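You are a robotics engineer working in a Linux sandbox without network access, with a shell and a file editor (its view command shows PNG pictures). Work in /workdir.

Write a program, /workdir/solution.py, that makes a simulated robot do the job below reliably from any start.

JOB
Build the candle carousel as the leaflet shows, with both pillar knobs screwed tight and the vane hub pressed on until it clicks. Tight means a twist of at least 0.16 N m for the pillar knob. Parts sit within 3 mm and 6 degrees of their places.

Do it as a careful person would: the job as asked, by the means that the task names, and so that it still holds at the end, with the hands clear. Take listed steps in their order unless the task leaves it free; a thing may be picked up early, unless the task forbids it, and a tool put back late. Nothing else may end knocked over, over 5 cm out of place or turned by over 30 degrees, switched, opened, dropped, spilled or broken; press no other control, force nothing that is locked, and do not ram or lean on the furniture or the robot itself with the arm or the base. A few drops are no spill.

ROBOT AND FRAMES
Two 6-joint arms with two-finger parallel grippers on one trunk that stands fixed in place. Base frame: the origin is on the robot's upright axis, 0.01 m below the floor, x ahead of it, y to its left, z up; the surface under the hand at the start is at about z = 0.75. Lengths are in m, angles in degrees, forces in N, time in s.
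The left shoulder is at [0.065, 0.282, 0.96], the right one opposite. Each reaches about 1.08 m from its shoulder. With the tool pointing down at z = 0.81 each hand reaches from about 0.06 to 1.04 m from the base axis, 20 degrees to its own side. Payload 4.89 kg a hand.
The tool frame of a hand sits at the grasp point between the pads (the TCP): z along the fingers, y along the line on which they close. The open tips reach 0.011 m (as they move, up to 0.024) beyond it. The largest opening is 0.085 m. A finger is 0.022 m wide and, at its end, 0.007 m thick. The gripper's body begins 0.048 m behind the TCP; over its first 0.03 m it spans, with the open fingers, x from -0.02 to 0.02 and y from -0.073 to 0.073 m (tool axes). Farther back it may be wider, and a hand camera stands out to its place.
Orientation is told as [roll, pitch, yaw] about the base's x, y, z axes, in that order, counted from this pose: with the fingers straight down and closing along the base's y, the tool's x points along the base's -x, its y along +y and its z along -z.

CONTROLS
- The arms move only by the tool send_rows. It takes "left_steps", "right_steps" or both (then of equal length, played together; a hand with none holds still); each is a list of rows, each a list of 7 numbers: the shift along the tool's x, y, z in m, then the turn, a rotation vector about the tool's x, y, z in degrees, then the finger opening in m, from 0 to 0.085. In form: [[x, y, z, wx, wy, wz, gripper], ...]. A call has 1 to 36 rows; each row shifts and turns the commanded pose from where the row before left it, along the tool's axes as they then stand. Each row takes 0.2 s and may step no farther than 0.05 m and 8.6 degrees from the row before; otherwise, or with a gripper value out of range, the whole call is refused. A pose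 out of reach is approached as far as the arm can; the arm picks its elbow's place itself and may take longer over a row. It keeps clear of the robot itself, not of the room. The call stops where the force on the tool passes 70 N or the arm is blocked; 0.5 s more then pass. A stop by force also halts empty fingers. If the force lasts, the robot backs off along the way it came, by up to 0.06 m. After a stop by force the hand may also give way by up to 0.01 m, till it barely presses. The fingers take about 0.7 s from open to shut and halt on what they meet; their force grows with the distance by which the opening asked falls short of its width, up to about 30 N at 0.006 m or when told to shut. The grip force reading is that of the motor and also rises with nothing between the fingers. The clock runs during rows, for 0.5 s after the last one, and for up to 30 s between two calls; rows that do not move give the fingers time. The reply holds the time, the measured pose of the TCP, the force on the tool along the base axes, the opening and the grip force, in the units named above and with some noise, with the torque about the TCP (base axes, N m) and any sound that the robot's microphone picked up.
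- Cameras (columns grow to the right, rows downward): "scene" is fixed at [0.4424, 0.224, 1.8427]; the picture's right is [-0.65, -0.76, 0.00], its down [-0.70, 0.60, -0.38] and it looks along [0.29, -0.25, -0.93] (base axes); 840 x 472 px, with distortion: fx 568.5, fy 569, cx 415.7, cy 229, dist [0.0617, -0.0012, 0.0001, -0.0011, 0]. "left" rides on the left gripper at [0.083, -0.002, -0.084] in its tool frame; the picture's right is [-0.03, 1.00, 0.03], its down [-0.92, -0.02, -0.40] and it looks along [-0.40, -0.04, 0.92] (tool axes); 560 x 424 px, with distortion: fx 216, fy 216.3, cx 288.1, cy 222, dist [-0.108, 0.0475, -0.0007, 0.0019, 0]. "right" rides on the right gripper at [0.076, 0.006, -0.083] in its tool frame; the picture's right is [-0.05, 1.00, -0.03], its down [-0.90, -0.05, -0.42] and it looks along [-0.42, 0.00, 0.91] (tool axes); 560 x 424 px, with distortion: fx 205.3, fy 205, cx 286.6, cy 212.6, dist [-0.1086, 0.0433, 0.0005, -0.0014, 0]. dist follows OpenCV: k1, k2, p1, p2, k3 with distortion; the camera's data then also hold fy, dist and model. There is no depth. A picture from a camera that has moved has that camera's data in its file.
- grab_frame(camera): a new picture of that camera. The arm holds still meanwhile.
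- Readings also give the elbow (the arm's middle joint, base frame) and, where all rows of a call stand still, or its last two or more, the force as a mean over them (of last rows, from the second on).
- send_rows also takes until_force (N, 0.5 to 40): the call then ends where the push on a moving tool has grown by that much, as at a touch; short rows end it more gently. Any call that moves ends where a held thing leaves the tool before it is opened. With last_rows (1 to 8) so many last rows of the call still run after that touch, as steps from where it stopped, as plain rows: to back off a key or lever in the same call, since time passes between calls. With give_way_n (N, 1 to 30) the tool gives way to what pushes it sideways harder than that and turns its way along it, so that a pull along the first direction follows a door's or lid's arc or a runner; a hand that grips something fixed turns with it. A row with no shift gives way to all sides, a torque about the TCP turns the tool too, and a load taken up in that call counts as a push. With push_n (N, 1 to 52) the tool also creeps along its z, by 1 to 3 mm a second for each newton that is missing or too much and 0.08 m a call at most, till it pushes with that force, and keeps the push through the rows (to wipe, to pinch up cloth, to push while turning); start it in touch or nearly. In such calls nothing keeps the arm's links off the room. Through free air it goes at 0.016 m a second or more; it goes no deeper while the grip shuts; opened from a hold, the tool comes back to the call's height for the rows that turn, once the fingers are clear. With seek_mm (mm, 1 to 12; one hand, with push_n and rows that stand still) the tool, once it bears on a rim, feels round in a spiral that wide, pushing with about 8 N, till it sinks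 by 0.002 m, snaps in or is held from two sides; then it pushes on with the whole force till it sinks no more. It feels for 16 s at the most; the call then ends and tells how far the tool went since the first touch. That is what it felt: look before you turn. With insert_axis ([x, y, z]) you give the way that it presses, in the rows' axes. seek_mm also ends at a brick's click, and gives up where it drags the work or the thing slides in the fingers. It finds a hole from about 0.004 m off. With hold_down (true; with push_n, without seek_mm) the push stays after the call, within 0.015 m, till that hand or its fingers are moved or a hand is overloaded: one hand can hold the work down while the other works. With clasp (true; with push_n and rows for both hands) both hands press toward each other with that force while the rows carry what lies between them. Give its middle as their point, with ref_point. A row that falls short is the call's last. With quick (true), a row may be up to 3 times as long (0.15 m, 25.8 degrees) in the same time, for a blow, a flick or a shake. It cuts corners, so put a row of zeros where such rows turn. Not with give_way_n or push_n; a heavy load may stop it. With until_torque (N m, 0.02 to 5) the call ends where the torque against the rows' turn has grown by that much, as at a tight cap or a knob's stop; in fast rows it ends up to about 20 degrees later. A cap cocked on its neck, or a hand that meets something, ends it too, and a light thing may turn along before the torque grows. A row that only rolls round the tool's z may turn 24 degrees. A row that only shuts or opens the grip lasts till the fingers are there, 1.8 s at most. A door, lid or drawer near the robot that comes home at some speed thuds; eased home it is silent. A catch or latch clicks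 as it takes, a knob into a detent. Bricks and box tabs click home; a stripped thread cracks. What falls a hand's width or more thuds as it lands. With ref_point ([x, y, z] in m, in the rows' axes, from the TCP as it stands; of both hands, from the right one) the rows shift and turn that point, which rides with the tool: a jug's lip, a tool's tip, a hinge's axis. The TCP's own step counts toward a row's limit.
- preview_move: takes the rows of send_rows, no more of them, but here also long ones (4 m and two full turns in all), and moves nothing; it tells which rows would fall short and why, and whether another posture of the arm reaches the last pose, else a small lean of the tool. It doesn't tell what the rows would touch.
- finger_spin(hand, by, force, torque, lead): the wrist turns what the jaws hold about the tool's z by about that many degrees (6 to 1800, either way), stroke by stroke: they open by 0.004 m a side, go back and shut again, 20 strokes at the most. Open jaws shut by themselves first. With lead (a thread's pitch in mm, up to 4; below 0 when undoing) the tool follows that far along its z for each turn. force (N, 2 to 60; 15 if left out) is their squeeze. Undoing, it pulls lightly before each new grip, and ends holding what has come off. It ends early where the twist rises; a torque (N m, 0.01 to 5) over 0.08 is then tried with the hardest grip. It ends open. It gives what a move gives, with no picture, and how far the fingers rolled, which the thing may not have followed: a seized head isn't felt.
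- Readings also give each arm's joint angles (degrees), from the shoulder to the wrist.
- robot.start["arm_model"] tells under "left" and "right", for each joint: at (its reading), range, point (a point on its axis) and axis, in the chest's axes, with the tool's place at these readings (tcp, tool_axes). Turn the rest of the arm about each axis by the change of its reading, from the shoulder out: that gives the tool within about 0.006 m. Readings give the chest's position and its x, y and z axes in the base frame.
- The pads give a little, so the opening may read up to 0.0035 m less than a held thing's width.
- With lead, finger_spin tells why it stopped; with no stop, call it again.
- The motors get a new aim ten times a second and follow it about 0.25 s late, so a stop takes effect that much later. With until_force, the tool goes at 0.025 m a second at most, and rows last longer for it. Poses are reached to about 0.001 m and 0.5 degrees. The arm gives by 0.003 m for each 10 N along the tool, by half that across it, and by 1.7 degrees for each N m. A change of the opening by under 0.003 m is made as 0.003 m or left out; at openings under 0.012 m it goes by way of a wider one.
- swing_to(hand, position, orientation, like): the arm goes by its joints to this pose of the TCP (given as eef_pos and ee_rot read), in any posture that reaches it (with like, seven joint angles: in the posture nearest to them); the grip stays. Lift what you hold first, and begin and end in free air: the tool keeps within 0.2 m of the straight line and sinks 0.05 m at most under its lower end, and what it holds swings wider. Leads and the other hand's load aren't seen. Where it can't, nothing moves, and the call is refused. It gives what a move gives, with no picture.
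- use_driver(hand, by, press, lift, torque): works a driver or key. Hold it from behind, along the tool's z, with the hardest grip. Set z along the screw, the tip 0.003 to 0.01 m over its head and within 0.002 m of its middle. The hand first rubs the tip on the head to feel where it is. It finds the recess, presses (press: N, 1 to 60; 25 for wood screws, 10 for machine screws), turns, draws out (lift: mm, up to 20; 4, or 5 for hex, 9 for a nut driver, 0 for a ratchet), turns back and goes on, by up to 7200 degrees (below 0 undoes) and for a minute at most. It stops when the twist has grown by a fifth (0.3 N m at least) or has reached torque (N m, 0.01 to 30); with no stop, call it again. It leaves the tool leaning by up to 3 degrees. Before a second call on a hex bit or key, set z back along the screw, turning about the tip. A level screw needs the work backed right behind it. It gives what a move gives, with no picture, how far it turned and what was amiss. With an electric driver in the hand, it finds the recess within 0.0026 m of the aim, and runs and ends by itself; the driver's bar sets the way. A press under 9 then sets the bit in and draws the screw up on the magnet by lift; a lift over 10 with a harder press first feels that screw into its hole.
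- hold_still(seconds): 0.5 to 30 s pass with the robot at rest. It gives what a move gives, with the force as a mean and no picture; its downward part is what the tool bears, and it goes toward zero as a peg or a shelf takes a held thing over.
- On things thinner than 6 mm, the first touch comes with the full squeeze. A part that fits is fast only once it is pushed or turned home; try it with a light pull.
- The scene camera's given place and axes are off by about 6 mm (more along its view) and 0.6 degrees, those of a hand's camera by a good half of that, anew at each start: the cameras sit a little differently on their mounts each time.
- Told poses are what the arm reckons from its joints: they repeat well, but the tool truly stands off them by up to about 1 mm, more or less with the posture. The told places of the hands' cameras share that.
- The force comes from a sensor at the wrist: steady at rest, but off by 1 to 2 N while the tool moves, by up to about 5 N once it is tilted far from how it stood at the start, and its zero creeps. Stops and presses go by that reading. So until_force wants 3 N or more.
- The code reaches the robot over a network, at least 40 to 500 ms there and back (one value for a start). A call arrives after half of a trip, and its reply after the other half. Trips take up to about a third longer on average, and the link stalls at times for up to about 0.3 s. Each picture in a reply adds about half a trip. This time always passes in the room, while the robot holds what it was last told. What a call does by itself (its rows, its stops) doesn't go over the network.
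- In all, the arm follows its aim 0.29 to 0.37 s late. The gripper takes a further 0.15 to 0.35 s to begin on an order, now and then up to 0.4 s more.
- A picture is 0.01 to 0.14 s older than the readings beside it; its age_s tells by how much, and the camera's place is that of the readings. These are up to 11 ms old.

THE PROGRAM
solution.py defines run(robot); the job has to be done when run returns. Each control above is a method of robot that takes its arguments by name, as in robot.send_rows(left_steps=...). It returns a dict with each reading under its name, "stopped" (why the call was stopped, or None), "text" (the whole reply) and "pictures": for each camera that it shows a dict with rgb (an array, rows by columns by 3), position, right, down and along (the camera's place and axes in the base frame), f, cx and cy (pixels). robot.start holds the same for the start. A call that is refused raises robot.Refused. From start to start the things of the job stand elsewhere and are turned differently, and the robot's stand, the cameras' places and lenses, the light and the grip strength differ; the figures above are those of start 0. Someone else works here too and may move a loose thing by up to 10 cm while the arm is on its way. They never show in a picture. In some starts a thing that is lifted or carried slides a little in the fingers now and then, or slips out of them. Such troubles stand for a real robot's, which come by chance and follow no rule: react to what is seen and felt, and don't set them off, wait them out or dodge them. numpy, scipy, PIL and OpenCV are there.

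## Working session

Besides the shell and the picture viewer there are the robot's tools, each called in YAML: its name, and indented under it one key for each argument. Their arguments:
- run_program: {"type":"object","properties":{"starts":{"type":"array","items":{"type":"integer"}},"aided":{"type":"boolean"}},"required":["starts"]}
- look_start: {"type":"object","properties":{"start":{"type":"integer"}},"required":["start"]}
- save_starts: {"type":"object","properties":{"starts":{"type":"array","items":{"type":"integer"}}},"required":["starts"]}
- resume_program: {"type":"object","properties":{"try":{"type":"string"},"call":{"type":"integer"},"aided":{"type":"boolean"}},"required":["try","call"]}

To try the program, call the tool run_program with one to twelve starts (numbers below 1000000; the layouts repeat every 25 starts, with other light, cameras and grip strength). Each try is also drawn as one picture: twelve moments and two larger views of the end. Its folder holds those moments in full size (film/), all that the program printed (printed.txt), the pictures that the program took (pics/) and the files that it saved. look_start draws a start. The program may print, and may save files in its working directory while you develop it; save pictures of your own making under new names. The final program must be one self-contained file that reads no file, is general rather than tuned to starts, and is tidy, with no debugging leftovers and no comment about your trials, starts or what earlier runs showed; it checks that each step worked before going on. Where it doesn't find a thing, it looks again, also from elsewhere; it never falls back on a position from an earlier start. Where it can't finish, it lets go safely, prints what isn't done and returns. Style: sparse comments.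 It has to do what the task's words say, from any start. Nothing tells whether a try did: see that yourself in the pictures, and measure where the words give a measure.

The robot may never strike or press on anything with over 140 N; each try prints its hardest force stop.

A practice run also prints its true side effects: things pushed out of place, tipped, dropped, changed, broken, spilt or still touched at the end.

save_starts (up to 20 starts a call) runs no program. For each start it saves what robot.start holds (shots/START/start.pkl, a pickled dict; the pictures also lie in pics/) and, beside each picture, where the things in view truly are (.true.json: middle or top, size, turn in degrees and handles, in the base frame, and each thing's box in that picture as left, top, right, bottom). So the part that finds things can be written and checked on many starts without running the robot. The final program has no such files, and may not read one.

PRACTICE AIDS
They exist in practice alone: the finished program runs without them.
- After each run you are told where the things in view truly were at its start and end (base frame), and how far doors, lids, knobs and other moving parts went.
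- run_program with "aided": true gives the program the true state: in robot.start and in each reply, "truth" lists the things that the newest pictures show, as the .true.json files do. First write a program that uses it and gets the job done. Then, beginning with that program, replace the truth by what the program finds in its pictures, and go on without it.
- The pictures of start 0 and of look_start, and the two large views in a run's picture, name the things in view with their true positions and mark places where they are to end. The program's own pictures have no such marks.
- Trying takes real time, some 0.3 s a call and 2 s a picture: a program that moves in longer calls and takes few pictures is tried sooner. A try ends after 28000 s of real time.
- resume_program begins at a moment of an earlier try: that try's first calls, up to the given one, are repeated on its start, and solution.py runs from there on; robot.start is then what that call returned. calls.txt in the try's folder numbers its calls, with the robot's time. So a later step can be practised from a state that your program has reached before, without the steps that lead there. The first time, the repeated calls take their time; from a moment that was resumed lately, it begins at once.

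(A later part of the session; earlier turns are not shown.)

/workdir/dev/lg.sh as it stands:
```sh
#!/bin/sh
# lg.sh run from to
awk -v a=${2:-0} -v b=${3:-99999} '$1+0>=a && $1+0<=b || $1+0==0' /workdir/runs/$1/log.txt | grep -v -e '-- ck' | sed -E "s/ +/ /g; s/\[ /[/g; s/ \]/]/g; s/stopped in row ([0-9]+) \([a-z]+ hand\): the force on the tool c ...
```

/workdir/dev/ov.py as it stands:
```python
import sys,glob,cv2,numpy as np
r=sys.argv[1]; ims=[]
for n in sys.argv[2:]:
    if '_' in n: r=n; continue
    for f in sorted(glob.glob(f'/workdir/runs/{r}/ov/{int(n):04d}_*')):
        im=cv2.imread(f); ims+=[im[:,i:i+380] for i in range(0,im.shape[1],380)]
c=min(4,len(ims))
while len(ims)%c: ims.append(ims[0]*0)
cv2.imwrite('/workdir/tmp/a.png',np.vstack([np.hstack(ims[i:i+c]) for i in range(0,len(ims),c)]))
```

run_program:
  starts: [103,110,114,104,112,118]
  aided: true

```text
start 103: the program ran to its end; ended at 1703 s after 855 calls; force stops 0; side effects: none; picture: runs/038_start103/film.png
truly, at the start (base frame, m): carousel base middle [0.868, 0.055, 0.815], turned -99.0 degrees; turntable middle [0.995, -0.383, 0.816], turned -154.0 degrees; snowman middle [0.849, -0.38, 0.767], turned -89.0 degrees; fir tree middle [0.779, -0.145, 0.767], turned 62.0 degrees; fir tree middle [0.881, -0.258, 0.767], turned 108.0 degrees; pillar middle [0.943, -0.132, 0.805], turned -75.0 degrees; pillar middle [0.941, -0.181, 0.805], turned -157.0 degrees; crossbar middle [0.704, -0.022, 0.743], turned -78.0 degrees; vane middle [0.692, 0.318, 0.759], turned -7.0 degrees; vane middle [0.684, 0.246, 0.759], turned -7.0 degrees; vane middle [0.676, 0.175, 0.759], turned -7.0 degrees; vane middle [0.897, 0.376, 0.744], turned -103.0 degrees; vane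 middle [0.983, 0.239, 0.744], turned -122.0 degrees; vane middle [0.681, 0.421, 0.744], turned -160.0 degrees; cream tealight middle [0.661, 0.093, 0.745], turned -98.0 degrees; cream tealight middle [0.695, -0.174, 0.745], turned -73.0 degrees
truly, at the end (base frame, m): carousel base middle [0.799, 0.003, 0.815], turned -77.0 degrees; turntable middle [0.799, 0.002, 0.838], turned 88.0 degrees; snowman middle [0.787, 0.025, 0.82], turned -152.0 degrees; fir tree middle [0.826, 0.0, 0.819], turned -134.0 degrees; fir tree middle [0.785, -0.021, 0.819], turned 166.0 degrees; pillar middle [0.816, -0.07, 0.815], turned 96.0 degrees; pillar middle [0.784, 0.075, 0.815], turned -145.0 degrees; crossbar middle [0.799, 0.002, 0.877], turned -77.0 degrees; vane middle [0.793, -0.066, 0.918], turned -95.0 degrees; vane middle [0.859, 0.029, 0.92], turned 25.0 degrees; vane middle [0.744, 0.038, 0.919], turned 145.0 degrees; vane middle [0.804, 0.067, 0.92], turned 85.0 degrees; vane middle [0.739, -0.028, 0.919], turned -155.0 degrees; vane middle [0.854, -0.037, 0.919], turned -34.0 degrees; cream tealight middle [0.759, -0.061, 0.767], turned -129.0 degrees; cream tealight middle [0.84, 0.067, 0.767], turned -150.0 degrees
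The carousel is built.

start 110: the program ran to its end; ended at 1795 s after 940 calls; force stops 0; side effects: none; picture: runs/038_start110/film.png
truly, at the start (base frame, m): carousel base middle [0.866, -0.24, 0.825], turned -101.0 degrees; turntable middle [0.804, -0.565, 0.838], turned 37.0 degrees; snowman middle [0.753, -0.463, 0.777], turned -63.0 degrees; fir tree middle [0.715, -0.573, 0.777], turned 142.0 degrees; fir tree middle [0.804, -0.068, 0.777], turned 158.0 degrees; pillar middle [0.845, -0.426, 0.815], turned 135.0 degrees; pillar middle [0.845, -0.489, 0.815], turned -28.0 degrees; crossbar middle [0.693, -0.179, 0.753], turned 86.0 degrees; vane middle [0.822, 0.118, 0.754], turned -121.0 degrees; vane middle [0.764, 0.23, 0.754], turned -127.0 degrees; vane middle [0.764, -0.01, 0.769], turned -9.0 degrees; vane middle [1.035, 0.133, 0.754], turned -98.0 degrees; vane middle [0.934, 0.0, 0.769], turned 17.0 degrees; vane middle [0.955, -0.069, 0.769], turned 17.0 degrees; cream tealight middle [0.64, -0.196, 0.755], turned 173.0 degrees; cream tealight middle [0.691, -0.365, 0.755], turned -175.0 degrees
truly, at the end (base frame, m): carousel base middle [0.867, -0.239, 0.825], turned -100.0 degrees; turntable middle [0.867, -0.239, 0.848], turned -4.0 degrees; snowman middle [0.845, -0.225, 0.829], turned -83.0 degrees; fir tree middle [0.865, -0.267, 0.829], turned -103.0 degrees; fir tree middle [0.891, -0.227, 0.829], turned -55.0 degrees; pillar middle [0.854, -0.312, 0.825], turned 177.0 degrees; pillar middle [0.88, -0.167, 0.825], turned -79.0 degrees; crossbar middle [0.867, -0.24, 0.887], turned 79.0 degrees; vane middle [0.931, -0.222, 0.929], turned 15.0 degrees; vane middle [0.82, -0.192, 0.929], turned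 135.0 degrees; vane middle [0.803, -0.257, 0.929], turned -165.0 degrees; vane middle [0.85, -0.303, 0.929], turned -105.0 degrees; vane middle [0.884, -0.175, 0.929], turned 75.0 degrees; vane middle [0.914, -0.286, 0.929], turned -45.0 degrees; cream tealight middle [0.91, -0.301, 0.777], turned 133.0 degrees; cream tealight middle [0.804, -0.282, 0.777], turned -140.0 degrees
The carousel is built.
the tealight or its seat has turned x4; the tealight does not sit right x1;

start 114: the program ran to its end; ended at 1568 s after 805 calls; force stops 0; side effects: none; picture: runs/038_start114/film.png
truly, at the start (base frame, m): carousel base middle [0.831, -0.042, 0.826], turned -109.0 degrees; turntable middle [0.884, -0.435, 0.839], turned -18.0 degrees; snowman middle [0.725, -0.346, 0.778], turned -45.0 degrees; fir tree middle [0.976, -0.182, 0.778], turned -177.0 degrees; fir tree middle [0.671, -0.456, 0.778], turned -126.0 degrees; pillar middle [0.926, -0.287, 0.816], turned -66.0 degrees; pillar middle [0.903, -0.322, 0.816], turned 146.0 degrees; crossbar middle [0.636, -0.055, 0.754], turned 80.0 degrees; vane middle [0.703, 0.398, 0.754], turned 145.0 degrees; vane middle [0.679, 0.188, 0.769], turned 4.0 degrees; vane middle [0.724, 0.119, 0.754], turned -97.0 degrees; vane middle [0.975, 0.369, 0.754], turned 45.0 degrees; vane middle [0.947, 0.245, 0.754], turned -8.0 degrees; vane middle [0.945, 0.167, 0.754], turned -15.0 degrees; cream tealight middle [0.675, -0.392, 0.756], turned -68.0 degrees; cream tealight middle [0.822, -0.261, 0.756], turned 167.0 degrees
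truly, at the end (base frame, m): carousel base middle [0.785, -0.026, 0.826], turned -73.0 degrees; turntable middle [0.785, -0.026, 0.849], turned -157.0 degrees; snowman middle [0.759, -0.031, 0.83], turned -33.0 degrees; fir tree middle [0.812, -0.029, 0.83], turned 26.0 degrees; fir tree middle [0.775, -0.001, 0.83], turned 161.0 degrees; pillar middle [0.808, -0.097, 0.826], turned 59.0 degrees; pillar middle [0.764, 0.044, 0.826], turned 142.0 degrees; crossbar middle [0.785, -0.027, 0.888], turned -73.0 degrees; vane middle [0.726, 0.005, 0.929], turned 153.0 degrees; vane middle [0.782, 0.04, 0.929], turned 93.0 degrees; vane middle [0.729, -0.062, 0.93], turned -147.0 degrees; vane middle [0.841, 0.01, 0.93], turned 33.0 degrees; vane middle [0.788, -0.092, 0.93], turned -87.0 degrees; vane middle [0.844, -0.057, 0.93], turned -27.0 degrees; cream tealight middle [0.821, 0.04, 0.778], turned 53.0 degrees; cream tealight middle [0.718, 0.009, 0.778], turned 154.0 degrees
The carousel is built.
something has been moved x1;

start 104: the program ran to its end; ended at 2013 s after 868 calls; force stops 0; side effects: none; picture: runs/038_start104/film.png
truly, at the start (base frame, m): carousel base middle [0.751, 0.225, 0.822], turned -63.0 degrees; turntable middle [0.899, -0.082, 0.835], turned -102.0 degrees; snowman middle [1.029, -0.049, 0.774], turned 7.0 degrees; fir tree middle [0.753, 0.048, 0.774], turned 153.0 degrees; fir tree middle [0.936, 0.224, 0.774], turned -89.0 degrees; pillar middle [0.899, 0.07, 0.812], turned 172.0 degrees; pillar middle [0.912, 0.027, 0.812], turned 64.0 degrees; crossbar middle [0.566, 0.226, 0.75], turned -72.0 degrees; vane middle [0.541, 0.614, 0.75], turned 142.0 degrees; vane middle [0.58, 0.441, 0.766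], turned 9.0 degrees; vane middle [0.657, 0.387, 0.75], turned 34.0 degrees; vane middle [0.797, 0.616, 0.75], turned 108.0 degrees; vane middle [0.744, 0.508, 0.766], turned 23.0 degrees; vane middle [0.885, 0.439, 0.75], turned -33.0 degrees; cream tealight middle [0.696, -0.15, 0.752], turned 29.0 degrees; cream tealight middle [0.816, -0.079, 0.752], turned 60.0 degrees
truly, at the end (base frame, m): carousel base middle [0.675, 0.176, 0.822], turned -49.0 degrees; turntable middle [0.676, 0.175, 0.845], turned -154.0 degrees; snowman middle [0.661, 0.153, 0.826], turned 18.0 degrees; fir tree middle [0.664, 0.199, 0.826], turned 90.0 degrees; fir tree middle [0.702, 0.174, 0.825], turned 57.0 degrees; pillar middle [0.627, 0.231, 0.822], turned -132.0 degrees; pillar middle [0.724, 0.12, 0.822], turned 105.0 degrees; crossbar middle [0.675, 0.175, 0.884], turned -49.0 degrees; vane middle [0.629, 0.221, 0.926], turned 136.0 degrees; vane middle [0.661, 0.11, 0.925], turned -104.0 degrees; vane middle [0.725, 0.128, 0.925], turned -44.0 degrees; vane middle [0.741, 0.193, 0.925], turned 16.0 degrees; vane middle [0.693, 0.239, 0.926], turned 76.0 degrees; vane middle [0.613, 0.156, 0.926], turned -164.0 degrees; cream tealight middle [0.68, 0.251, 0.774], turned 40.0 degrees; cream tealight middle [0.751, 0.169, 0.774], turned -140.0 degrees
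The carousel is built.
the tealight or its seat has turned x1; something has been moved x1;

start 112: the program ran to its end; ended at 1811 s after 923 calls; force stops 0; side effects: none; picture: runs/038_start112/film.png
truly, at the start (base frame, m): carousel base middle [0.823, -0.115, 0.824], turned -74.0 degrees; turntable middle [0.865, -0.513, 0.825], turned -12.0 degrees; snowman middle [0.756, -0.496, 0.776], turned -62.0 degrees; fir tree middle [1.026, -0.023, 0.776], turned -8.0 degrees; fir tree middle [0.634, -0.508, 0.776], turned -100.0 degrees; pillar middle [0.868, -0.278, 0.814], turned -127.0 degrees; pillar middle [0.868, -0.322, 0.814], turned -38.0 degrees; crossbar middle [0.637, -0.161, 0.752], turned 81.0 degrees; vane middle [0.733, 0.089, 0.753], turned 70.0 degrees; vane middle [0.618, 0.112, 0.758], turned -87.0 degrees; vane middle [0.817, 0.34, 0.753], turned 178.0 degrees; vane middle [0.98, 0.282, 0.753], turned 130.0 degrees; vane middle [0.867, 0.113, 0.768], turned -17.0 degrees; vane middle [0.845, 0.044, 0.768], turned -17.0 degrees; cream tealight middle [0.647, -0.322, 0.754], turned 70.0 degrees; cream tealight middle [0.741, -0.285, 0.754], turned 121.0 degrees
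truly, at the end (base frame, m): carousel base middle [0.822, -0.115, 0.824], turned -74.0 degrees; turntable middle [0.822, -0.115, 0.847], turned -63.0 degrees; snowman middle [0.845, -0.129, 0.829], turned 100.0 degrees; fir tree middle [0.798, -0.127, 0.828], turned -10.0 degrees; fir tree middle [0.823, -0.088, 0.828], turned -147.0 degrees; pillar middle [0.842, -0.186, 0.824], turned -82.0 degrees; pillar middle [0.803, -0.043, 0.824], turned -82.0 degrees; crossbar middle [0.822, -0.114, 0.886], turned -75.0 degrees; vane middle [0.887, -0.112, 0.929], turned 2.0 degrees; vane middle [0.754, -0.117, 0.928], turned -178.0 degrees; vane middle [0.856, -0.171, 0.929], turned -58.0 degrees; vane middle [0.789, -0.173, 0.928], turned -118.0 degrees; vane middle [0.852, -0.056, 0.928], turned 62.0 degrees; vane middle [0.786, -0.058, 0.928], turned 122.0 degrees; cream tealight middle [0.859, -0.049, 0.776], turned 115.0 degrees; cream tealight middle [0.888, -0.152, 0.776], turned 107.0 degrees
The carousel is built.

start 118: the program ran to its end; ended at 1155 s after 684 calls; force stops 0; side effects: none; picture: runs/038_start118/film.png
truly, at the start (base frame, m): carousel base middle [0.944, 0.186, 0.811], turned -170.0 degrees; turntable middle [1.107, -0.132, 0.812], turned 122.0 degrees; snowman middle [0.798, -0.192, 0.763], turned -23.0 degrees; fir tree middle [0.778, -0.074, 0.763], turned 136.0 degrees; fir tree middle [0.848, -0.235, 0.763], turned -160.0 degrees; pillar middle [1.051, 0.0, 0.801], turned -126.0 degrees; pillar middle [1.061, -0.053, 0.801], turned 171.0 degrees; crossbar middle [0.674, 0.037, 0.739], turned -81.0 degrees; vane middle [0.742, 0.587, 0.74], turned 44.0 degrees; vane middle [0.634, 0.487, 0.74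], turned -143.0 degrees; vane middle [0.74, 0.208, 0.74], turned -34.0 degrees; vane middle [0.782, 0.48, 0.755], turned 8.0 degrees; vane middle [0.971, 0.413, 0.74], turned -69.0 degrees; vane middle [0.802, 0.337, 0.755], turned 8.0 degrees; cream tealight middle [0.829, 0.08, 0.741], turned -42.0 degrees; cream tealight middle [0.756, -0.157, 0.741], turned -144.0 degrees
truly, at the end (base frame, m): carousel base middle [0.795, 0.014, 0.811], turned 138.0 degrees; turntable middle [0.791, 0.013, 0.834], turned 72.0 degrees; snowman middle [0.772, -0.005, 0.813], turned 22.0 degrees; fir tree middle [0.818, 0.005, 0.816], turned -90.0 degrees; fir tree middle [0.787, 0.04, 0.815], turned 138.0 degrees; pillar middle [0.74, 0.064, 0.811], turned -109.0 degrees; pillar middle [0.85, -0.036, 0.811], turned -156.0 degrees; crossbar middle [0.665, 0.042, 0.739], turned -101.0 degrees; vane middle [0.742, 0.587, 0.74], turned 44.0 degrees; vane middle [0.634, 0.487, 0.74], turned -143.0 degrees; vane middle [0.74, 0.208, 0.74], turned -34.0 degrees; vane middle [0.782, 0.48, 0.755], turned 8.0 degrees; vane middle [0.971, 0.413, 0.74], turned -69.0 degrees; vane middle [0.802, 0.337, 0.755], turned 8.0 degrees; cream tealight middle [0.798, -0.061, 0.763], turned -55.0 degrees; cream tealight middle [0.87, 0.018, 0.763], turned 91.0 degrees
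Stopped, as there is no way to grip the crossbar. Not done: crossbar, knob, hub, vane.
the crossbar slipped out of the fingers x1; something has been moved x2; the tealight slipped out of the fingers x1; the tealight or its seat has turned x1; the turntable slipped out of the fingers x1;
```

```bash
cd /workdir; sh dev/lg.sh 038_start118 | grep -v -e "trim" -e confirm -e "release at" | cut -c1-210 | head -150
```

```text
42 send l {uf3} F [0 -.7 1.1] g20.0 z757.4 STOP13
43 table seen .7343 felt .7338
43 PICK crossbar right [675.6 37.5 733.6] tool [0 0 98.6] cost 1.1 final
56 opening 24.1
57 SET crossbar [864.8 -116.8 733.8]
58 send r {} F [.3 .1 0] g0.0 z838.6 stopped in row 2 (right hand): the held thing left the tool
58 ## Trying again: the crossbar slipped out of the fingers.
58 ## Looking for the crossbar.
72 found crossbar [665.4 41.3 733.7] [0 0 79.2] err[.4 -.7 .7] tilt .0/180
72 PICK tealight left [728.1 90.7 733.7] tool [0 0 -14.9] cost .1 final
79 ## Trying again: something has been moved.
79 ## Looking for the tealight.
89 found tealight [748.4 1.4 734.1] [0 0 0] 
89 PICK tealight left [748.4 1.4 734.1] tool [0 0 -15] cost .1 final
103 opening 36.4
104 SET tealight [684.8 173.2 733.8]
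108 send l {uf3.5} F [-.1 -.9 1.1] g36.4 z764.3 STOP10
111 PICK tealight left [829.7 79.9 733.8] tool [0 0 -14.9] cost .1 final
122 opening 36.0
123 SET tealight [814.8 263.2 733.8]
127 send l {uf3.5} F [.2 -.5 1.4] g36.0 z765.1 STOP10
130 PICK hub right [866.4 -8.8 734.3] tool [0 -12 24.5] cost .1 
142 opening 14.0
143 SET hub [874.8 -146.8 733.8]
147 send r {uf3.5} F [.5 .5 .7] g14.0 z777.2 STOP10
150 PICK tree left [778.8 -74 733.8] tool [0 0 -30.1] cost .1 
162 opening 24.1
163 SET tree [734.8 -106.8 733.8]
167 send l {uf3.5} F [.3 -.4 .9] g24.1 z764.5 STOP10
170 PICK base left [945.3 185.6 733.6] tool [0 -12 39.9] cost .2 final
184 opening 17.2
185 SET base [794.8 13.2 733.8]
188 send l {uf6.5} F [-.8 -1.5 -4.4] g16.4 z783.6 STOP4
191 PICK tealight right [913.9 -62.5 734] tool [0 -25 90.3] cost 2.2 final
203 opening 36.8
204 MOUNT tealight tool [0 -25.3 -2.3]
209 send r {} F [.5 2 -.1] g24.4 z822.1 stopped in row 4 (right hand): the held thing left the tool
210 ## Trying again: the tealight slipped out of the fingers.
210 ## Looking for the tealight.
229 found tealight [724.6 11.2 772.2] [169.2 75.5 -71.9] 
229 PICK tealight right [757.3 -157.1 733.8] tool [0 0 -30] cost .9 final
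238 opening 36.8
239 MOUNT tealight tool [0 .2 12.7]
246 m2 base .67 d[-.5 .6 0] r[0 0 4.7] err[-.1 .3 .8] | tealight .61 d[0 -.1 1.2] r[-.1 2.4 0] err[1.1 1 -.2] tilt 2.2/0
247 send r {uf6} F [.5 1.1 .3] g36.8 z803.0 STOP4
252 m2 base .68 d[-.3 .1 0] err[-.5 .5 .8] | tealight .59 d[1.6 0 -2] r[-.1 .5 0] err[-1.1 -.3 1.8] tilt 1.4/1
253 send r {uf6} F [.8 .5 .8] g36.8 z802.5 STOP2
257 send r {uf4.5} F [.6 .2 1.5] g36.8 z802.7 STOP3
258 send r {} F [-1.4 .8 10.2] g36.8 z802.6 
259 send r {uf6} F [-2.2 .4 9.9] g36.8 z802.4 
260 send r {} F [-.6 .7 9.6] g36.8 z802.4 
261 send r {} F [.1 1.9 9.4] g36.8 z802.4 
262 send r {} F [.4 1.6 8.8] g36.8 z802.4 
264 m2 base .68 d[.7 -.9 0] err[.2 -.4 .8] | tealight .55 d[3.1 .4 -2.7] r[-.1 4.6 0] err[-3.6 -.1 3.9] tilt 3.9/0
264 m2 base .68 d[0 0 0] err[.2 -.4 .8] | tealight .56 d[.1 -.2 -.1] err[-3.7 -.3 4] tilt 4.0/0
265 send r {uf6} F [.4 .2 2.5] g36.8 z802.8 STOP2
269 send r {uf4.5} F [.2 .4 .9] g36.8 z802.4 STOP3
270 send r SEEK F [-.5 2.3 7.6] g36.8 z802.1 
271 send r {uf7 gw2} F [.1 .5 1.2] g36.8 z802.1 STOP5
272 send r {} F [-3.2 -1.4 15.8] g36.8 z802.1 
273 send r {uf6} F [.2 .7 .9] g36.8 z802.2 STOP1
276 m2 base .66 d[0 -.3 0] err[.3 -.7 .8] | tealight .48 d[2.3 .1 -1.1] r[.3 3.1 0] err[-4.6 -1 4.9] tilt 4.6/2
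276 m2 base .66 d[0 .3 0] err[.2 -.5 .8] | tealight .62 d[1 -.1 -2.2] r[.1 -.9 .1] err[-7 -2 5.8] tilt 32.3/2
277 ## Trying again: the tealight or its seat has turned.
277 SET tealight [784.8 -246.8 733.8]
281 send r {uf3.5} F [.9 .2 .7] g36.8 z769.9 STOP5
284 PICK tealight left [686 173.5 733.8] tool [0 0 -45] cost .9 final
298 opening 36.0
299 MOUNT tealight tool [0 0 -12.3]
308 m2 base .68 d[.5 .1 0] err[.7 -.4 .8] | tealight .68 d[-.1 .4 -.1] r[.1 2.4 0] 
311 m2 base .66 d[0 .2 0] err[.7 -.2 .8] | tealight .71 d[-.7 -.1 1.5] r[0 -.6 0] 
320 m2 base .69 d[0 .3 0] err[.7 .1 .8] | tealight .78 d[-.5 .3 -.6] r[.6 .6 -.4] 
320 PICK tealight left [815.8 263.7 733.8] tool [0 0 0] cost .8 final
332 opening 35.2
333 MOUNT tealight tool [0 -.1 -27.6]
340 m2 base .65 d[-.3 -1 0] err[.4 -.9 .8] | tealight .66 d[1.5 .2 .2] r[-.2 1.6 0] err[.4 -.3 .9] tilt 1.5/0
343 m2 base .64 d[0 -.2 0] err[.4 -1.1 .8] | tealight .56 d[-.8 .1 0] r[.2 -2.4 0] err[.9 -.7 .5] tilt 2.5/2
345 send l {uf4.5} F [.2 -.5 1.4] g35.2 z786.6 STOP9
349 m2 base .69 d[.2 .4 0] err[.6 -.7 .8] | tealight .61 d[.2 -.7 -1.6] r[-2.4 1 -.6] err[.8 -1.2 -.8] tilt 2.6/0
349 PICK tealight right [782.3 -243.7 733.8] tool [0 0 30] cost .9 final
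355 ## Trying again: something has been moved.
355 ## Looking for the tealight.
368 found tealight [720.5 10.6 755] [0 0 0] 
368 PICK tealight right [720.5 10.6 755] tool [0 0 30] cost 1.7 final
380 opening 36.4
381 MOUNT tealight tool [0 0 17.4]
387 m2 base .74 d[-.6 1.1 0] err[0 .4 .8] | tealight .69 d[1.1 -.2 -1.3] r[-.1 2 0] 
393 m2 base .72 d[-.2 -.2 0] err[-.2 .2 .8] | tealight .70 d[-.6 0 1.7] r[0 -.1 0] 
395 send r {uf4.5} F [1.2 -.3 .8] g36.4 z785.8 STOP9
399 m2 base .74 d[.4 -.3 0] err[.2 -.1 .8] | tealight .77 d[-.4 .1 -.4] r[-.1 -1 0] 
399 PICK tealight right [782.7 -243.7 733.8] tool [0 -25 30] cost 1.4 final
413 opening 36.4
414 MOUNT tealight tool [0 -25.2 -42.6]
421 m2 base .69 d[.2 .8 0] err[.4 .8 .8] | tealight .68 d[-1.5 -.3 1.1] r[.4 .2 -.2] err[1.7 -.3 .9] tilt .5/1
424 m2 base .70 d[-.1 0 0] err[.3 .8 .8] | tealight .70 d[.5 .2 -.5] r[-.2 .4 .1] err[1 -.4 .4] tilt .5/0
429 send r {uf4.5} F [1.3 .7 .8] g36.4 z793.4 STOP7
434 m2 base .71 d[-.3 -.2 0] err[0 .6 .8] | tealight .72 d[.2 .7 -.1] r[.5 -.9 -.2] err[.4 0 .7] tilt 1.1/0
434 PICK turntable right [1108.4 -132.5 733.9] tool [0 -55 16.8] cost 3.9 final
448 opening 5.6
449 MOUNT turntable tool [0 -55 17.3]
450 send r {} F [1.4 2.7 -.9] g0.0 z1032.2 stopped in row 5 (right hand): the held thing left the tool
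450 ## Trying again: the turntable slipped out of the fingers.
450 ## Looking for the turntable.
458 found turntable [1110.7 -131.6 733.8] [0 0 30.2] err[.7 .4 .8] 
458 PICK turntable right [1110.7 -131.6 733.8] tool [0 -65 15.2] cost 4.4 final
470 opening 5.6
471 MOUNT turntable tool [0 -64.9 32.3]
477 m2 base .79 d[.2 0 0] err[.1 .6 .8] | turntable .77 d[-.4 .2 -.9] r[-.3 -.5 -.1] err[-.6 .4 1.4] tilt .5/0
480 m2 base .79 d[0 0 0] err[.2 .6 .8] | turntable .76 d[.4 .1 .4] r[0 -.1 0] err[0 .4 .6] tilt .3/0
482 send r {uf4.5} F [1.8 2.9 -1.2] g5.6 z902.2 STOP17
486 m2 base .76 d[0 -.3 0] err[.1 .3 .8] | turntable .74 d[0 .5 .2] r[.6 -.4 .2] err[-.4 .4 1] tilt .7/0
486 PICK tree left [735.2 -106.3 733.8] tool [0 -25 45] cost 2.3 final
501 opening 23.7
502 MOUNT tree tool [.5 -24.5 -117.5]
509 m2 base .76 d[.6 -.5 0] err[.7 -.2 .8] | turntable .73 d[0 0 0] r[-.3 -.2 .8] err[-.1 0 .8] tilt .6/0 | tree .59 d[1.7 .1 -1.2] r[.1 1.2 0] err[.5 -1.5 .2] tilt 1.7/0
515 m2 base .74 d[0 0 0] err[.7 -.3 .8] | turntable .72 d[0 0 0] err[-.1 0 .8] tilt .6/0 | tree .72 d[-.2 0 -.1] r[0 -.7 0] err[.1 -.5 1.3] tilt .7/1
517 send l {uf4.5} F [.8 -.1 .1] g23.7 z814.5 STOP11
521 m2 base .76 d[.2 -.1 0] err[.9 -.4 .8] | turntable .71 d[0 0 0] r[-2.3 .1 -.6] err[1.3 -.8 .7] tilt 2.1/2 | tree .67 d[-.4 -.1 .7] r[-.2 0 0] err[.9 -.9 .5] tilt 2.1/2
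521 TURN turntable 60
528 m1 base .81 d[-.4 .7 0] r[0 0 .5] err[.5 .3 .8] | turntable .77 d[0 0 0] r[-.1 -.3 -2] err[.8 .2 .7] tilt 2.3/2
530 opening 6.0
534 m1 base .76 d[.2 .2 0] err[.8 .5 .8] | turntable .78 d[0 0 0] r[0 -1.4 -1] err[.8 .3 .7] tilt 2.7/3
534 PICK tree right [849 -234.5 733.7] tool [0 -25 -15.1] cost 2.0 final
548 opening 23.7
549 MOUNT tree tool [-2 -22.9 48]
556 m2 base .74 d[-.6 -.4 0] err[.1 .2 .8] | turntable .69 d[0 0 0] r[.2 .2 .9] err[.2 -.5 .7] tilt 2.5/3 | tree .68 d[.6 -.1 -.5] r[.1 .4 -.1] err[-.1 0 .9] tilt 3.2/3
559 m2 base .74 d[-.1 -.2 0] err[.1 -.1 .8] | turntable .72 d[0 0 0] r[-.1 -.2 -.5] err[.1 -.4 .7] tilt 2.7/3 | tree .71 d[-.3 0 .2] r[0 -.3 0] err[.1 -.3 .9] tilt 2.3/2
564 send r {uf4.5} F [1.4 .4 .4] g23.7 z815.4 STOP12
568 m2 base .77 d[.4 -.2 0] err[.4 -.2 .8] | turntable .71 d[0 0 0] r[1.5 -.4 -.2] err[.6 -.7 .7] tilt 2.2/3 | tree .70 d[-.2 -.3 1] r[0 .4 0] err[0 -1 .9] tilt 2.6/3
568 TURN turntable -120
573 m1 base .82 d[.5 .8 0] err[.9 .6 .8] | turntable .79 d[0 0 0] r[-.2 -.1 .1] err[1.2 .4 .7] tilt 2.4/3
575 opening 6.0
579 m1 base .78 d[-.5 -.2 0] err[.4 .4 .8] | turntable .79 d[0 0 0] r[-.3 -.3 -3.1] err[.7 .6 .7] tilt 2.6/3
579 PICK snowman right [798.8 -191.7 734] tool [0 -25 .1] cost .8 final
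593 opening 23.1
594 MOUNT snowman tool [-2.8 -24 45]
601 m2 base .73 d[-.3 -.1 0] err[.1 .3 .8] | turntable .70 d[0 0 0] r[.1 .3 .4] err[.5 .1 .7] tilt 2.3/3 | snowman .60 d[.8 .3 -1.4] r[-1 1.3 .5] err[.3 .3 .6] tilt 2.3/0
607 m2 base .71 d[.2 -.2 0] err[.3 .1 .8] | turntable .75 d[0 0 0] r[.2 -.1 -.3] err[.4 -.3 .7] tilt 2.3/3 | snowman .53 d[-2.3 .4 3.5] r[-.4 -.8 .2] err[2.7 2.6 -.9] tilt 2.0/2
607 m2 base .71 d[0 0 0] err[.3 .1 .8] | turntable .74 d[0 0 0] err[.5 -.3 .7] tilt 2.3/3 | snowman .52 d[-.2 0 .3] r[0 .2 0] err[2.9 2.9 -1.1] tilt 2.0/2
613 m2 base .74 d[-.1 .4 0] err[.2 .5 .8] | turntable .75 d[0 0 0] r[3.3 1.1 -1.7] err[.4 -.1 .7] tilt 3.0/3 | snowman .57 d[.6 .7 -.3] r[-1.1 .4 0] err[1.6 1.2 .1] tilt 2.0/3
613 PICK pillar left [1051.6 -.7 745.9] tool [0 -55 -30.1] cost 2.8 final
625 opening 20.8
626 MOUNT pillar tool [0 -55 -12.6]
634 m2 base .80 d[-.7 -.8 0] err[-.5 -.2 .8] | pillar .64 d[-1 .2 1.1] r[.1 .6 -.1] err[.4 -.3 .4] tilt .6/0
637 m2 base .78 d[0 0 0] err[-.4 -.3 .8] | pillar .62 d[.3 .1 0] r[-.1 -.4 .1] err[-.3 -.4 .8] tilt .4/1
645 m2 base .72 d[.7 .2 0] err[.3 -.1 .8] | pillar .68 d[-.3 -.3 -.6] r[0 -.3 -.5] err[.1 .1 .2] tilt .3/0
645 PICK pillar right [1061.3 -53.2 745.9] tool [0 -55 14.8] cost 2.5 final
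656 opening 19.2
657 MOUNT pillar tool [0 -54.8 47.6]
665 m2 base .70 d[-.5 -.6 0] err[-.2 -.6 .8] | pillar .78 d[1.6 .9 -4.3] r[-.2 .6 .3] err[-.8 -1.3 .8] tilt .6/0
```

View /workdir/runs/038_start118/film.png

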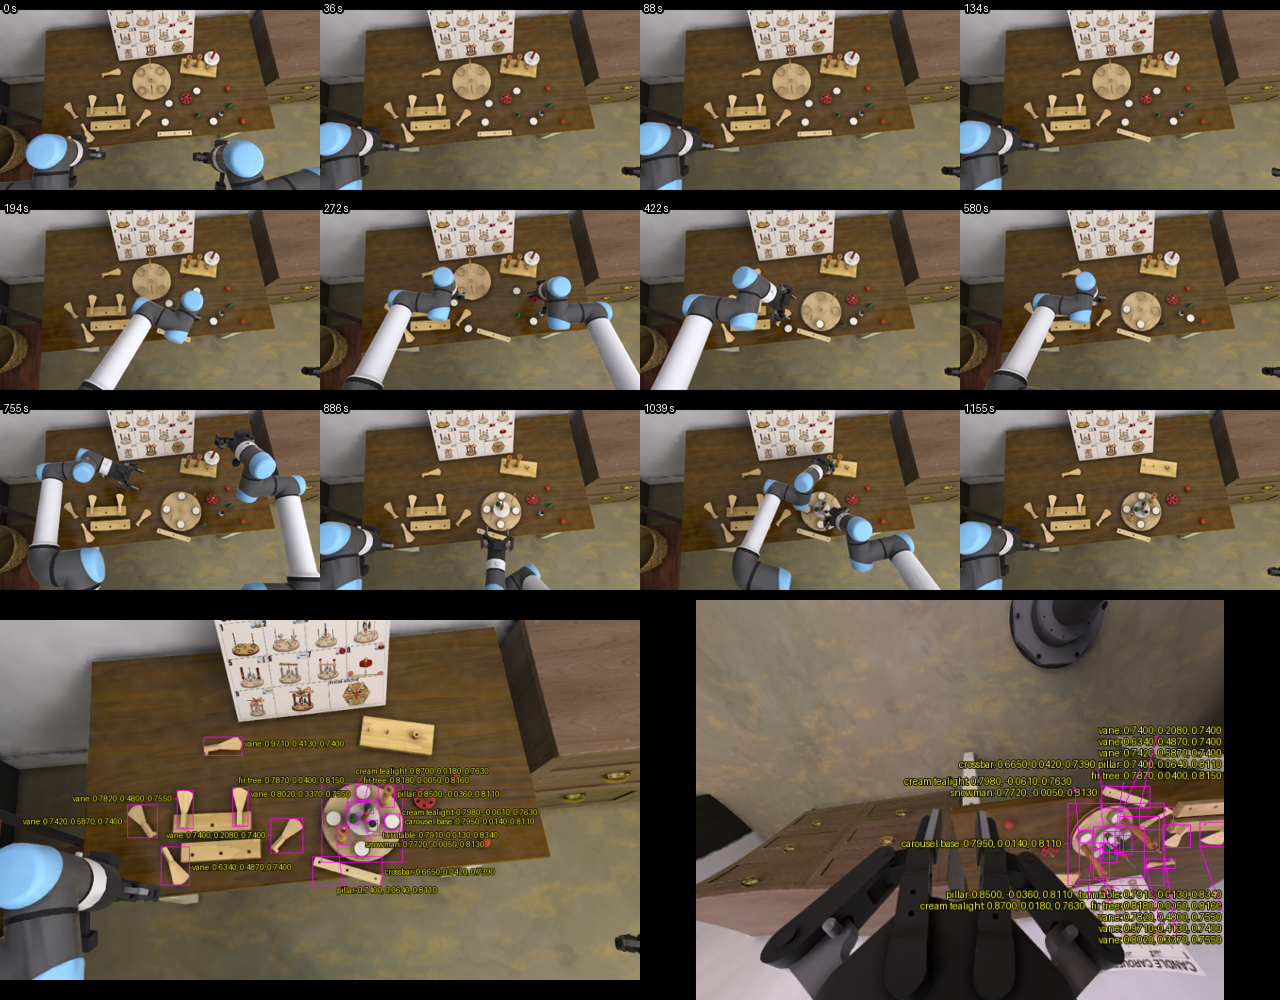

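```bash
cd /workdir && sh dev/lg.sh 038_start110 0 290 | grep -v -e "trim" -e "release at" | cut -c1-210 | head -80; echo; grep -n "turned" runs/038_start104/log.txt
```

```text
42 send l {uf3} F [-.3 .1 .7] g20.5 z771.5 STOP13
43 table seen .7478 felt .7479
43 PICK tealight right [690.5 -364.7 747.8] tool [0 0 -14.6] cost .9 final
46 confirm tealight True .73 moved [.2 .2 0] err[-.3 .6 .8] 
49 confirm tealight True .70 moved [.3 .1 0] err[0 .6 .8] 
55 opening 36.5
56 MOUNT tealight tool [0 .1 19.3]
65 m2 base .62 d[-.8 -.2 0] err[-.5 0 .1] | tealight .51 d[.7 .2 .4] r[-.1 1.7 0] err[-.3 -.2 -.3] tilt 1.5/0
65 m2 base .62 d[-.2 -.1 0] err[-.7 -.1 .1] | tealight .52 d[.2 -.1 .1] err[-.4 -.4 -.4] tilt 1.6/0
71 m2 base .62 d[0 .4 0] err[-.7 .3 .1] | tealight .56 d[-.3 -.1 .1] r[.2 -.2 0] err[.1 -.3 -.6] tilt .2/2
76 send r {uf4.5} F [0 -.1 .9] g35.8 z801.1 STOP8
80 m2 base .64 d[.4 0 0] err[-.3 .3 .1] | tealight .68 d[1.7 .8 -1.7] r[4 -2.1 -.2] err[-.2 1.3 -1.6] tilt 4.6/0
80 PICK tealight right [640 -195.9 748.1] tool [0 0 15.4] cost .8 final
84 confirm tealight True .69 moved [-.2 0 0] err[-.2 .1 1.1] 
87 confirm tealight True .73 moved [0 .3 0] err[-.2 .4 1.1] 
93 opening 37.1
94 MOUNT tealight tool [0 .1 -25.6]
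101 m2 base .65 d[1 .1 0] err[.7 .4 .1] | tealight .77 d[.4 0 1.2] r[-.3 1.9 0] err[.2 .1 -.5] tilt 1.9/0
107 m2 base .64 d[0 -.1 0] err[.6 .3 .1] | tealight .74 d[-.1 .1 -.5] r[.1 -.1 0] err[-.3 -.2 .5] tilt .1/2
112 send r {uf4.5} F [-.2 .3 1] g37.1 z801.2 STOP8
116 m2 base .72 d[-.2 -.1 0] err[.4 .2 .1] | tealight .78 d[-.2 -.6 .1] r[-.6 .5 .6] err[.2 .1 .2] tilt .8/0
116 PICK tealight right [722 -641.1 747.9] tool [0 -12 -29.9] cost 1.0 final
121 confirm tealight True .65 moved [0 .1 0] 
124 confirm tealight True .69 moved [.5 .1 0] 
130 opening 37.1
131 MOUNT tealight tool [0 -12.1 -40.7]
136 m2 base .66 d[-.1 0 0] err[.4 .2 .1] | tealight .60 d[-.4 .1 1.3] r[.2 -.4 0] 
142 m2 base .63 d[-.1 .1 0] err[.3 .3 .1] | tealight .68 d[-.9 0 1.9] r[.1 .2 0] 
148 m2 base .67 d[0 .1 0] err[.3 .4 .1] | tealight .81 d[1.3 .7 -.2] r[-1 -.4 .3] 
148 PICK tealight right [834.1 -682.3 747.8] tool [0 12 -30.2] cost 1.2 final
153 confirm tealight True .78 moved [.5 .3 0] 
156 confirm tealight True .76 moved [.1 -.1 0] 
162 opening 36.5
163 MOUNT tealight tool [0 12 -86.1]
169 m2 base .72 d[.4 -.4 0] err[.7 0 .1] | tealight .74 d[.1 0 .9] r[.3 .4 .1] 
172 m2 base .72 d[.2 -.2 0] err[.9 -.2 .1] | tealight .56 d[-1.1 .1 -.8] r[-.3 -14.3 -.1] 
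173 ## Trying again: the tealight or its seat has turned.
173 MOUNT tealight tool [0 25.9 -85.9]
178 m2 base .69 d[-.6 .2 0] r[0 0 -1.5] err[.3 .1 .1] | tealight .58 d[1.6 .1 -2.5] r[0 -1.4 0] 
184 m2 base .71 d[-.1 -.4 0] err[.2 -.3 .1] | tealight .48 d[-3.8 0 .9] r[-.1 -8.5 0] 
184 m2 base .71 d[-.2 0 0] err[.1 -.3 .1] | tealight .52 d[-.3 -.2 1.1] r[0 1.8 0] 
185 ## Trying again: the tealight or its seat has turned.
185 MOUNT tealight tool [0 43.6 -87.2]
191 m2 base .71 d[.2 0 0] r[0 0 1.2] err[.2 -.4 .1] | tealight .58 d[.5 0 -1.1] r[.1 -1.1 0] 
197 m2 base .70 d[-.4 .6 0] r[0 0 .6] err[-.2 .3 .1] | tealight .62 d[-10.1 0 6.6] r[-.1 -7.3 -.1] 
202 send r {uf4.5} F [1.3 -2.3 .7] g36.5 z806.6 STOP8
206 m2 base .68 d[.6 -.5 0] err[.4 -.2 .1] | tealight .53 d[5.9 1.8 6.4] r[4 -7.6 1.2] 
206 m2 base .71 d[-.1 -.1 0] err[.3 -.3 .1] 
206 m2 base .69 d[0 0 0] err[.3 -.2 .1] | tealight .51 d[5.4 1.3 6.6] r[1.9 -6.5 -.7] 
206 ## Trying again: the tealight does not sit right.
206 PICK tealight right [928 -192.3 775.7] tool [6.6 -10 -12.5] cost 1.4 final
212 confirm tealight True .51 moved [.3 2.2 0] 
215 confirm tealight True .45 moved [.2 .3 0] 
221 opening 38.1
222 MOUNT tealight tool [0 -12.1 94.4]
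228 m2 base .67 d[.3 -.3 0] err[.7 -.5 .1] | tealight .51 d[.3 .4 2.4] r[-.3 3 .1] 
228 m2 base .66 d[.2 0 0] err[.9 -.5 .1] | tealight .50 d[.1 -.2 .2] r[0 .4 0] 
233 m2 base .68 d[-.3 0 0] err[.6 -.6 .1] | tealight .48 d[.3 .2 .2] r[-.2 1 .1] 
233 m2 base .69 d[.6 0 0] err[1.3 -.6 .1] | tealight .60 d[-1.1 -.8 .6] r[.5 -3.5 0] 
234 ## Trying again: the tealight or its seat has turned.
234 MOUNT tealight tool [0 11.5 -101]
239 m2 base .72 d[-.9 .2 0] err[.4 -.4 .1] | tealight .40 d[3 .1 -4] r[-.2 7 0] 
239 m2 base .72 d[-.2 0 0] err[.1 -.4 .1] | tealight .40 d[.4 -.2 -.4] r[0 .8 0] 
242 m2 base .72 d[.2 .1 0] err[.3 -.3 .1] | tealight .50 d[-4.5 .2 3.9] r[.1 -9.6 0] 
242 m2 base .71 d[-.2 0 0] err[.1 -.2 .1] | tealight .52 d[-.2 -.2 .1] r[.1 -.9 0] 
243 ## Trying again: the tealight or its seat has turned.
243 MOUNT tealight tool [.1 14.1 -116.2]
249 m2 base .70 d[.5 -.5 0] err[.7 -.7 .1] | tealight .41 d[5.2 0 -3.6] r[-.1 11.1 0] 
249 m2 base .71 d[-1.3 .8 0] err[-.6 0 .1] | tealight .48 d[1.8 .3 .9] r[-.4 1.6 -.1] 
252 m2 base .68 d[-1.2 .7 0] r[0 0 .5] err[-1.7 .7 .1] | tealight .46 d[4.3 .6 3] r[-.1 3 .1] 
252 m2 base .69 d[.1 -.1 0] err[-1.7 .6 .1] | tealight .55 d[-5.5 -.2 .4] r[.3 -15 .1] 
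258 m2 base .76 d[2.1 -1.2 0] r[0 0 -.6] err[.4 -.6 .1] | tealight .73 d[.1 .7 -.9] r[3 -.1 -.1] 
258 PICK turntable right [803.8 -564.9 759.5] tool [0 0 -22.9] cost .0 final
263 confirm turntable True .71 moved [.3 -.1 0] err[0 0 .5] 
266 confirm turntable True .74 moved [-.2 .3 0] err[-.2 .2 .5] 
272 opening 14.1
273 MOUNT turntable tool [0 .3 3.7]
278 m2 base .79 d[-.1 .2 0] err[.3 -.4 .1] | turntable .68 d[.7 .6 .8] r[-.3 .7 0] err[.1 0 -.7] tilt .7/0
284 m2 base .79 d[0 -.1 0] err[.2 -.5 .1] | turntable .69 d[-.5 -.2 -.2] r[.1 -.2 0] err[-.1 -.2 -.8] tilt .3/1

63:173 347s ## Trying again: the tealight or its seat has turned.
```

```bash
cd /workdir && python3 dev/ov.py 038_start110 169 172 178 184 228 239 038_start118 607 246
```

```text
(no output)
```

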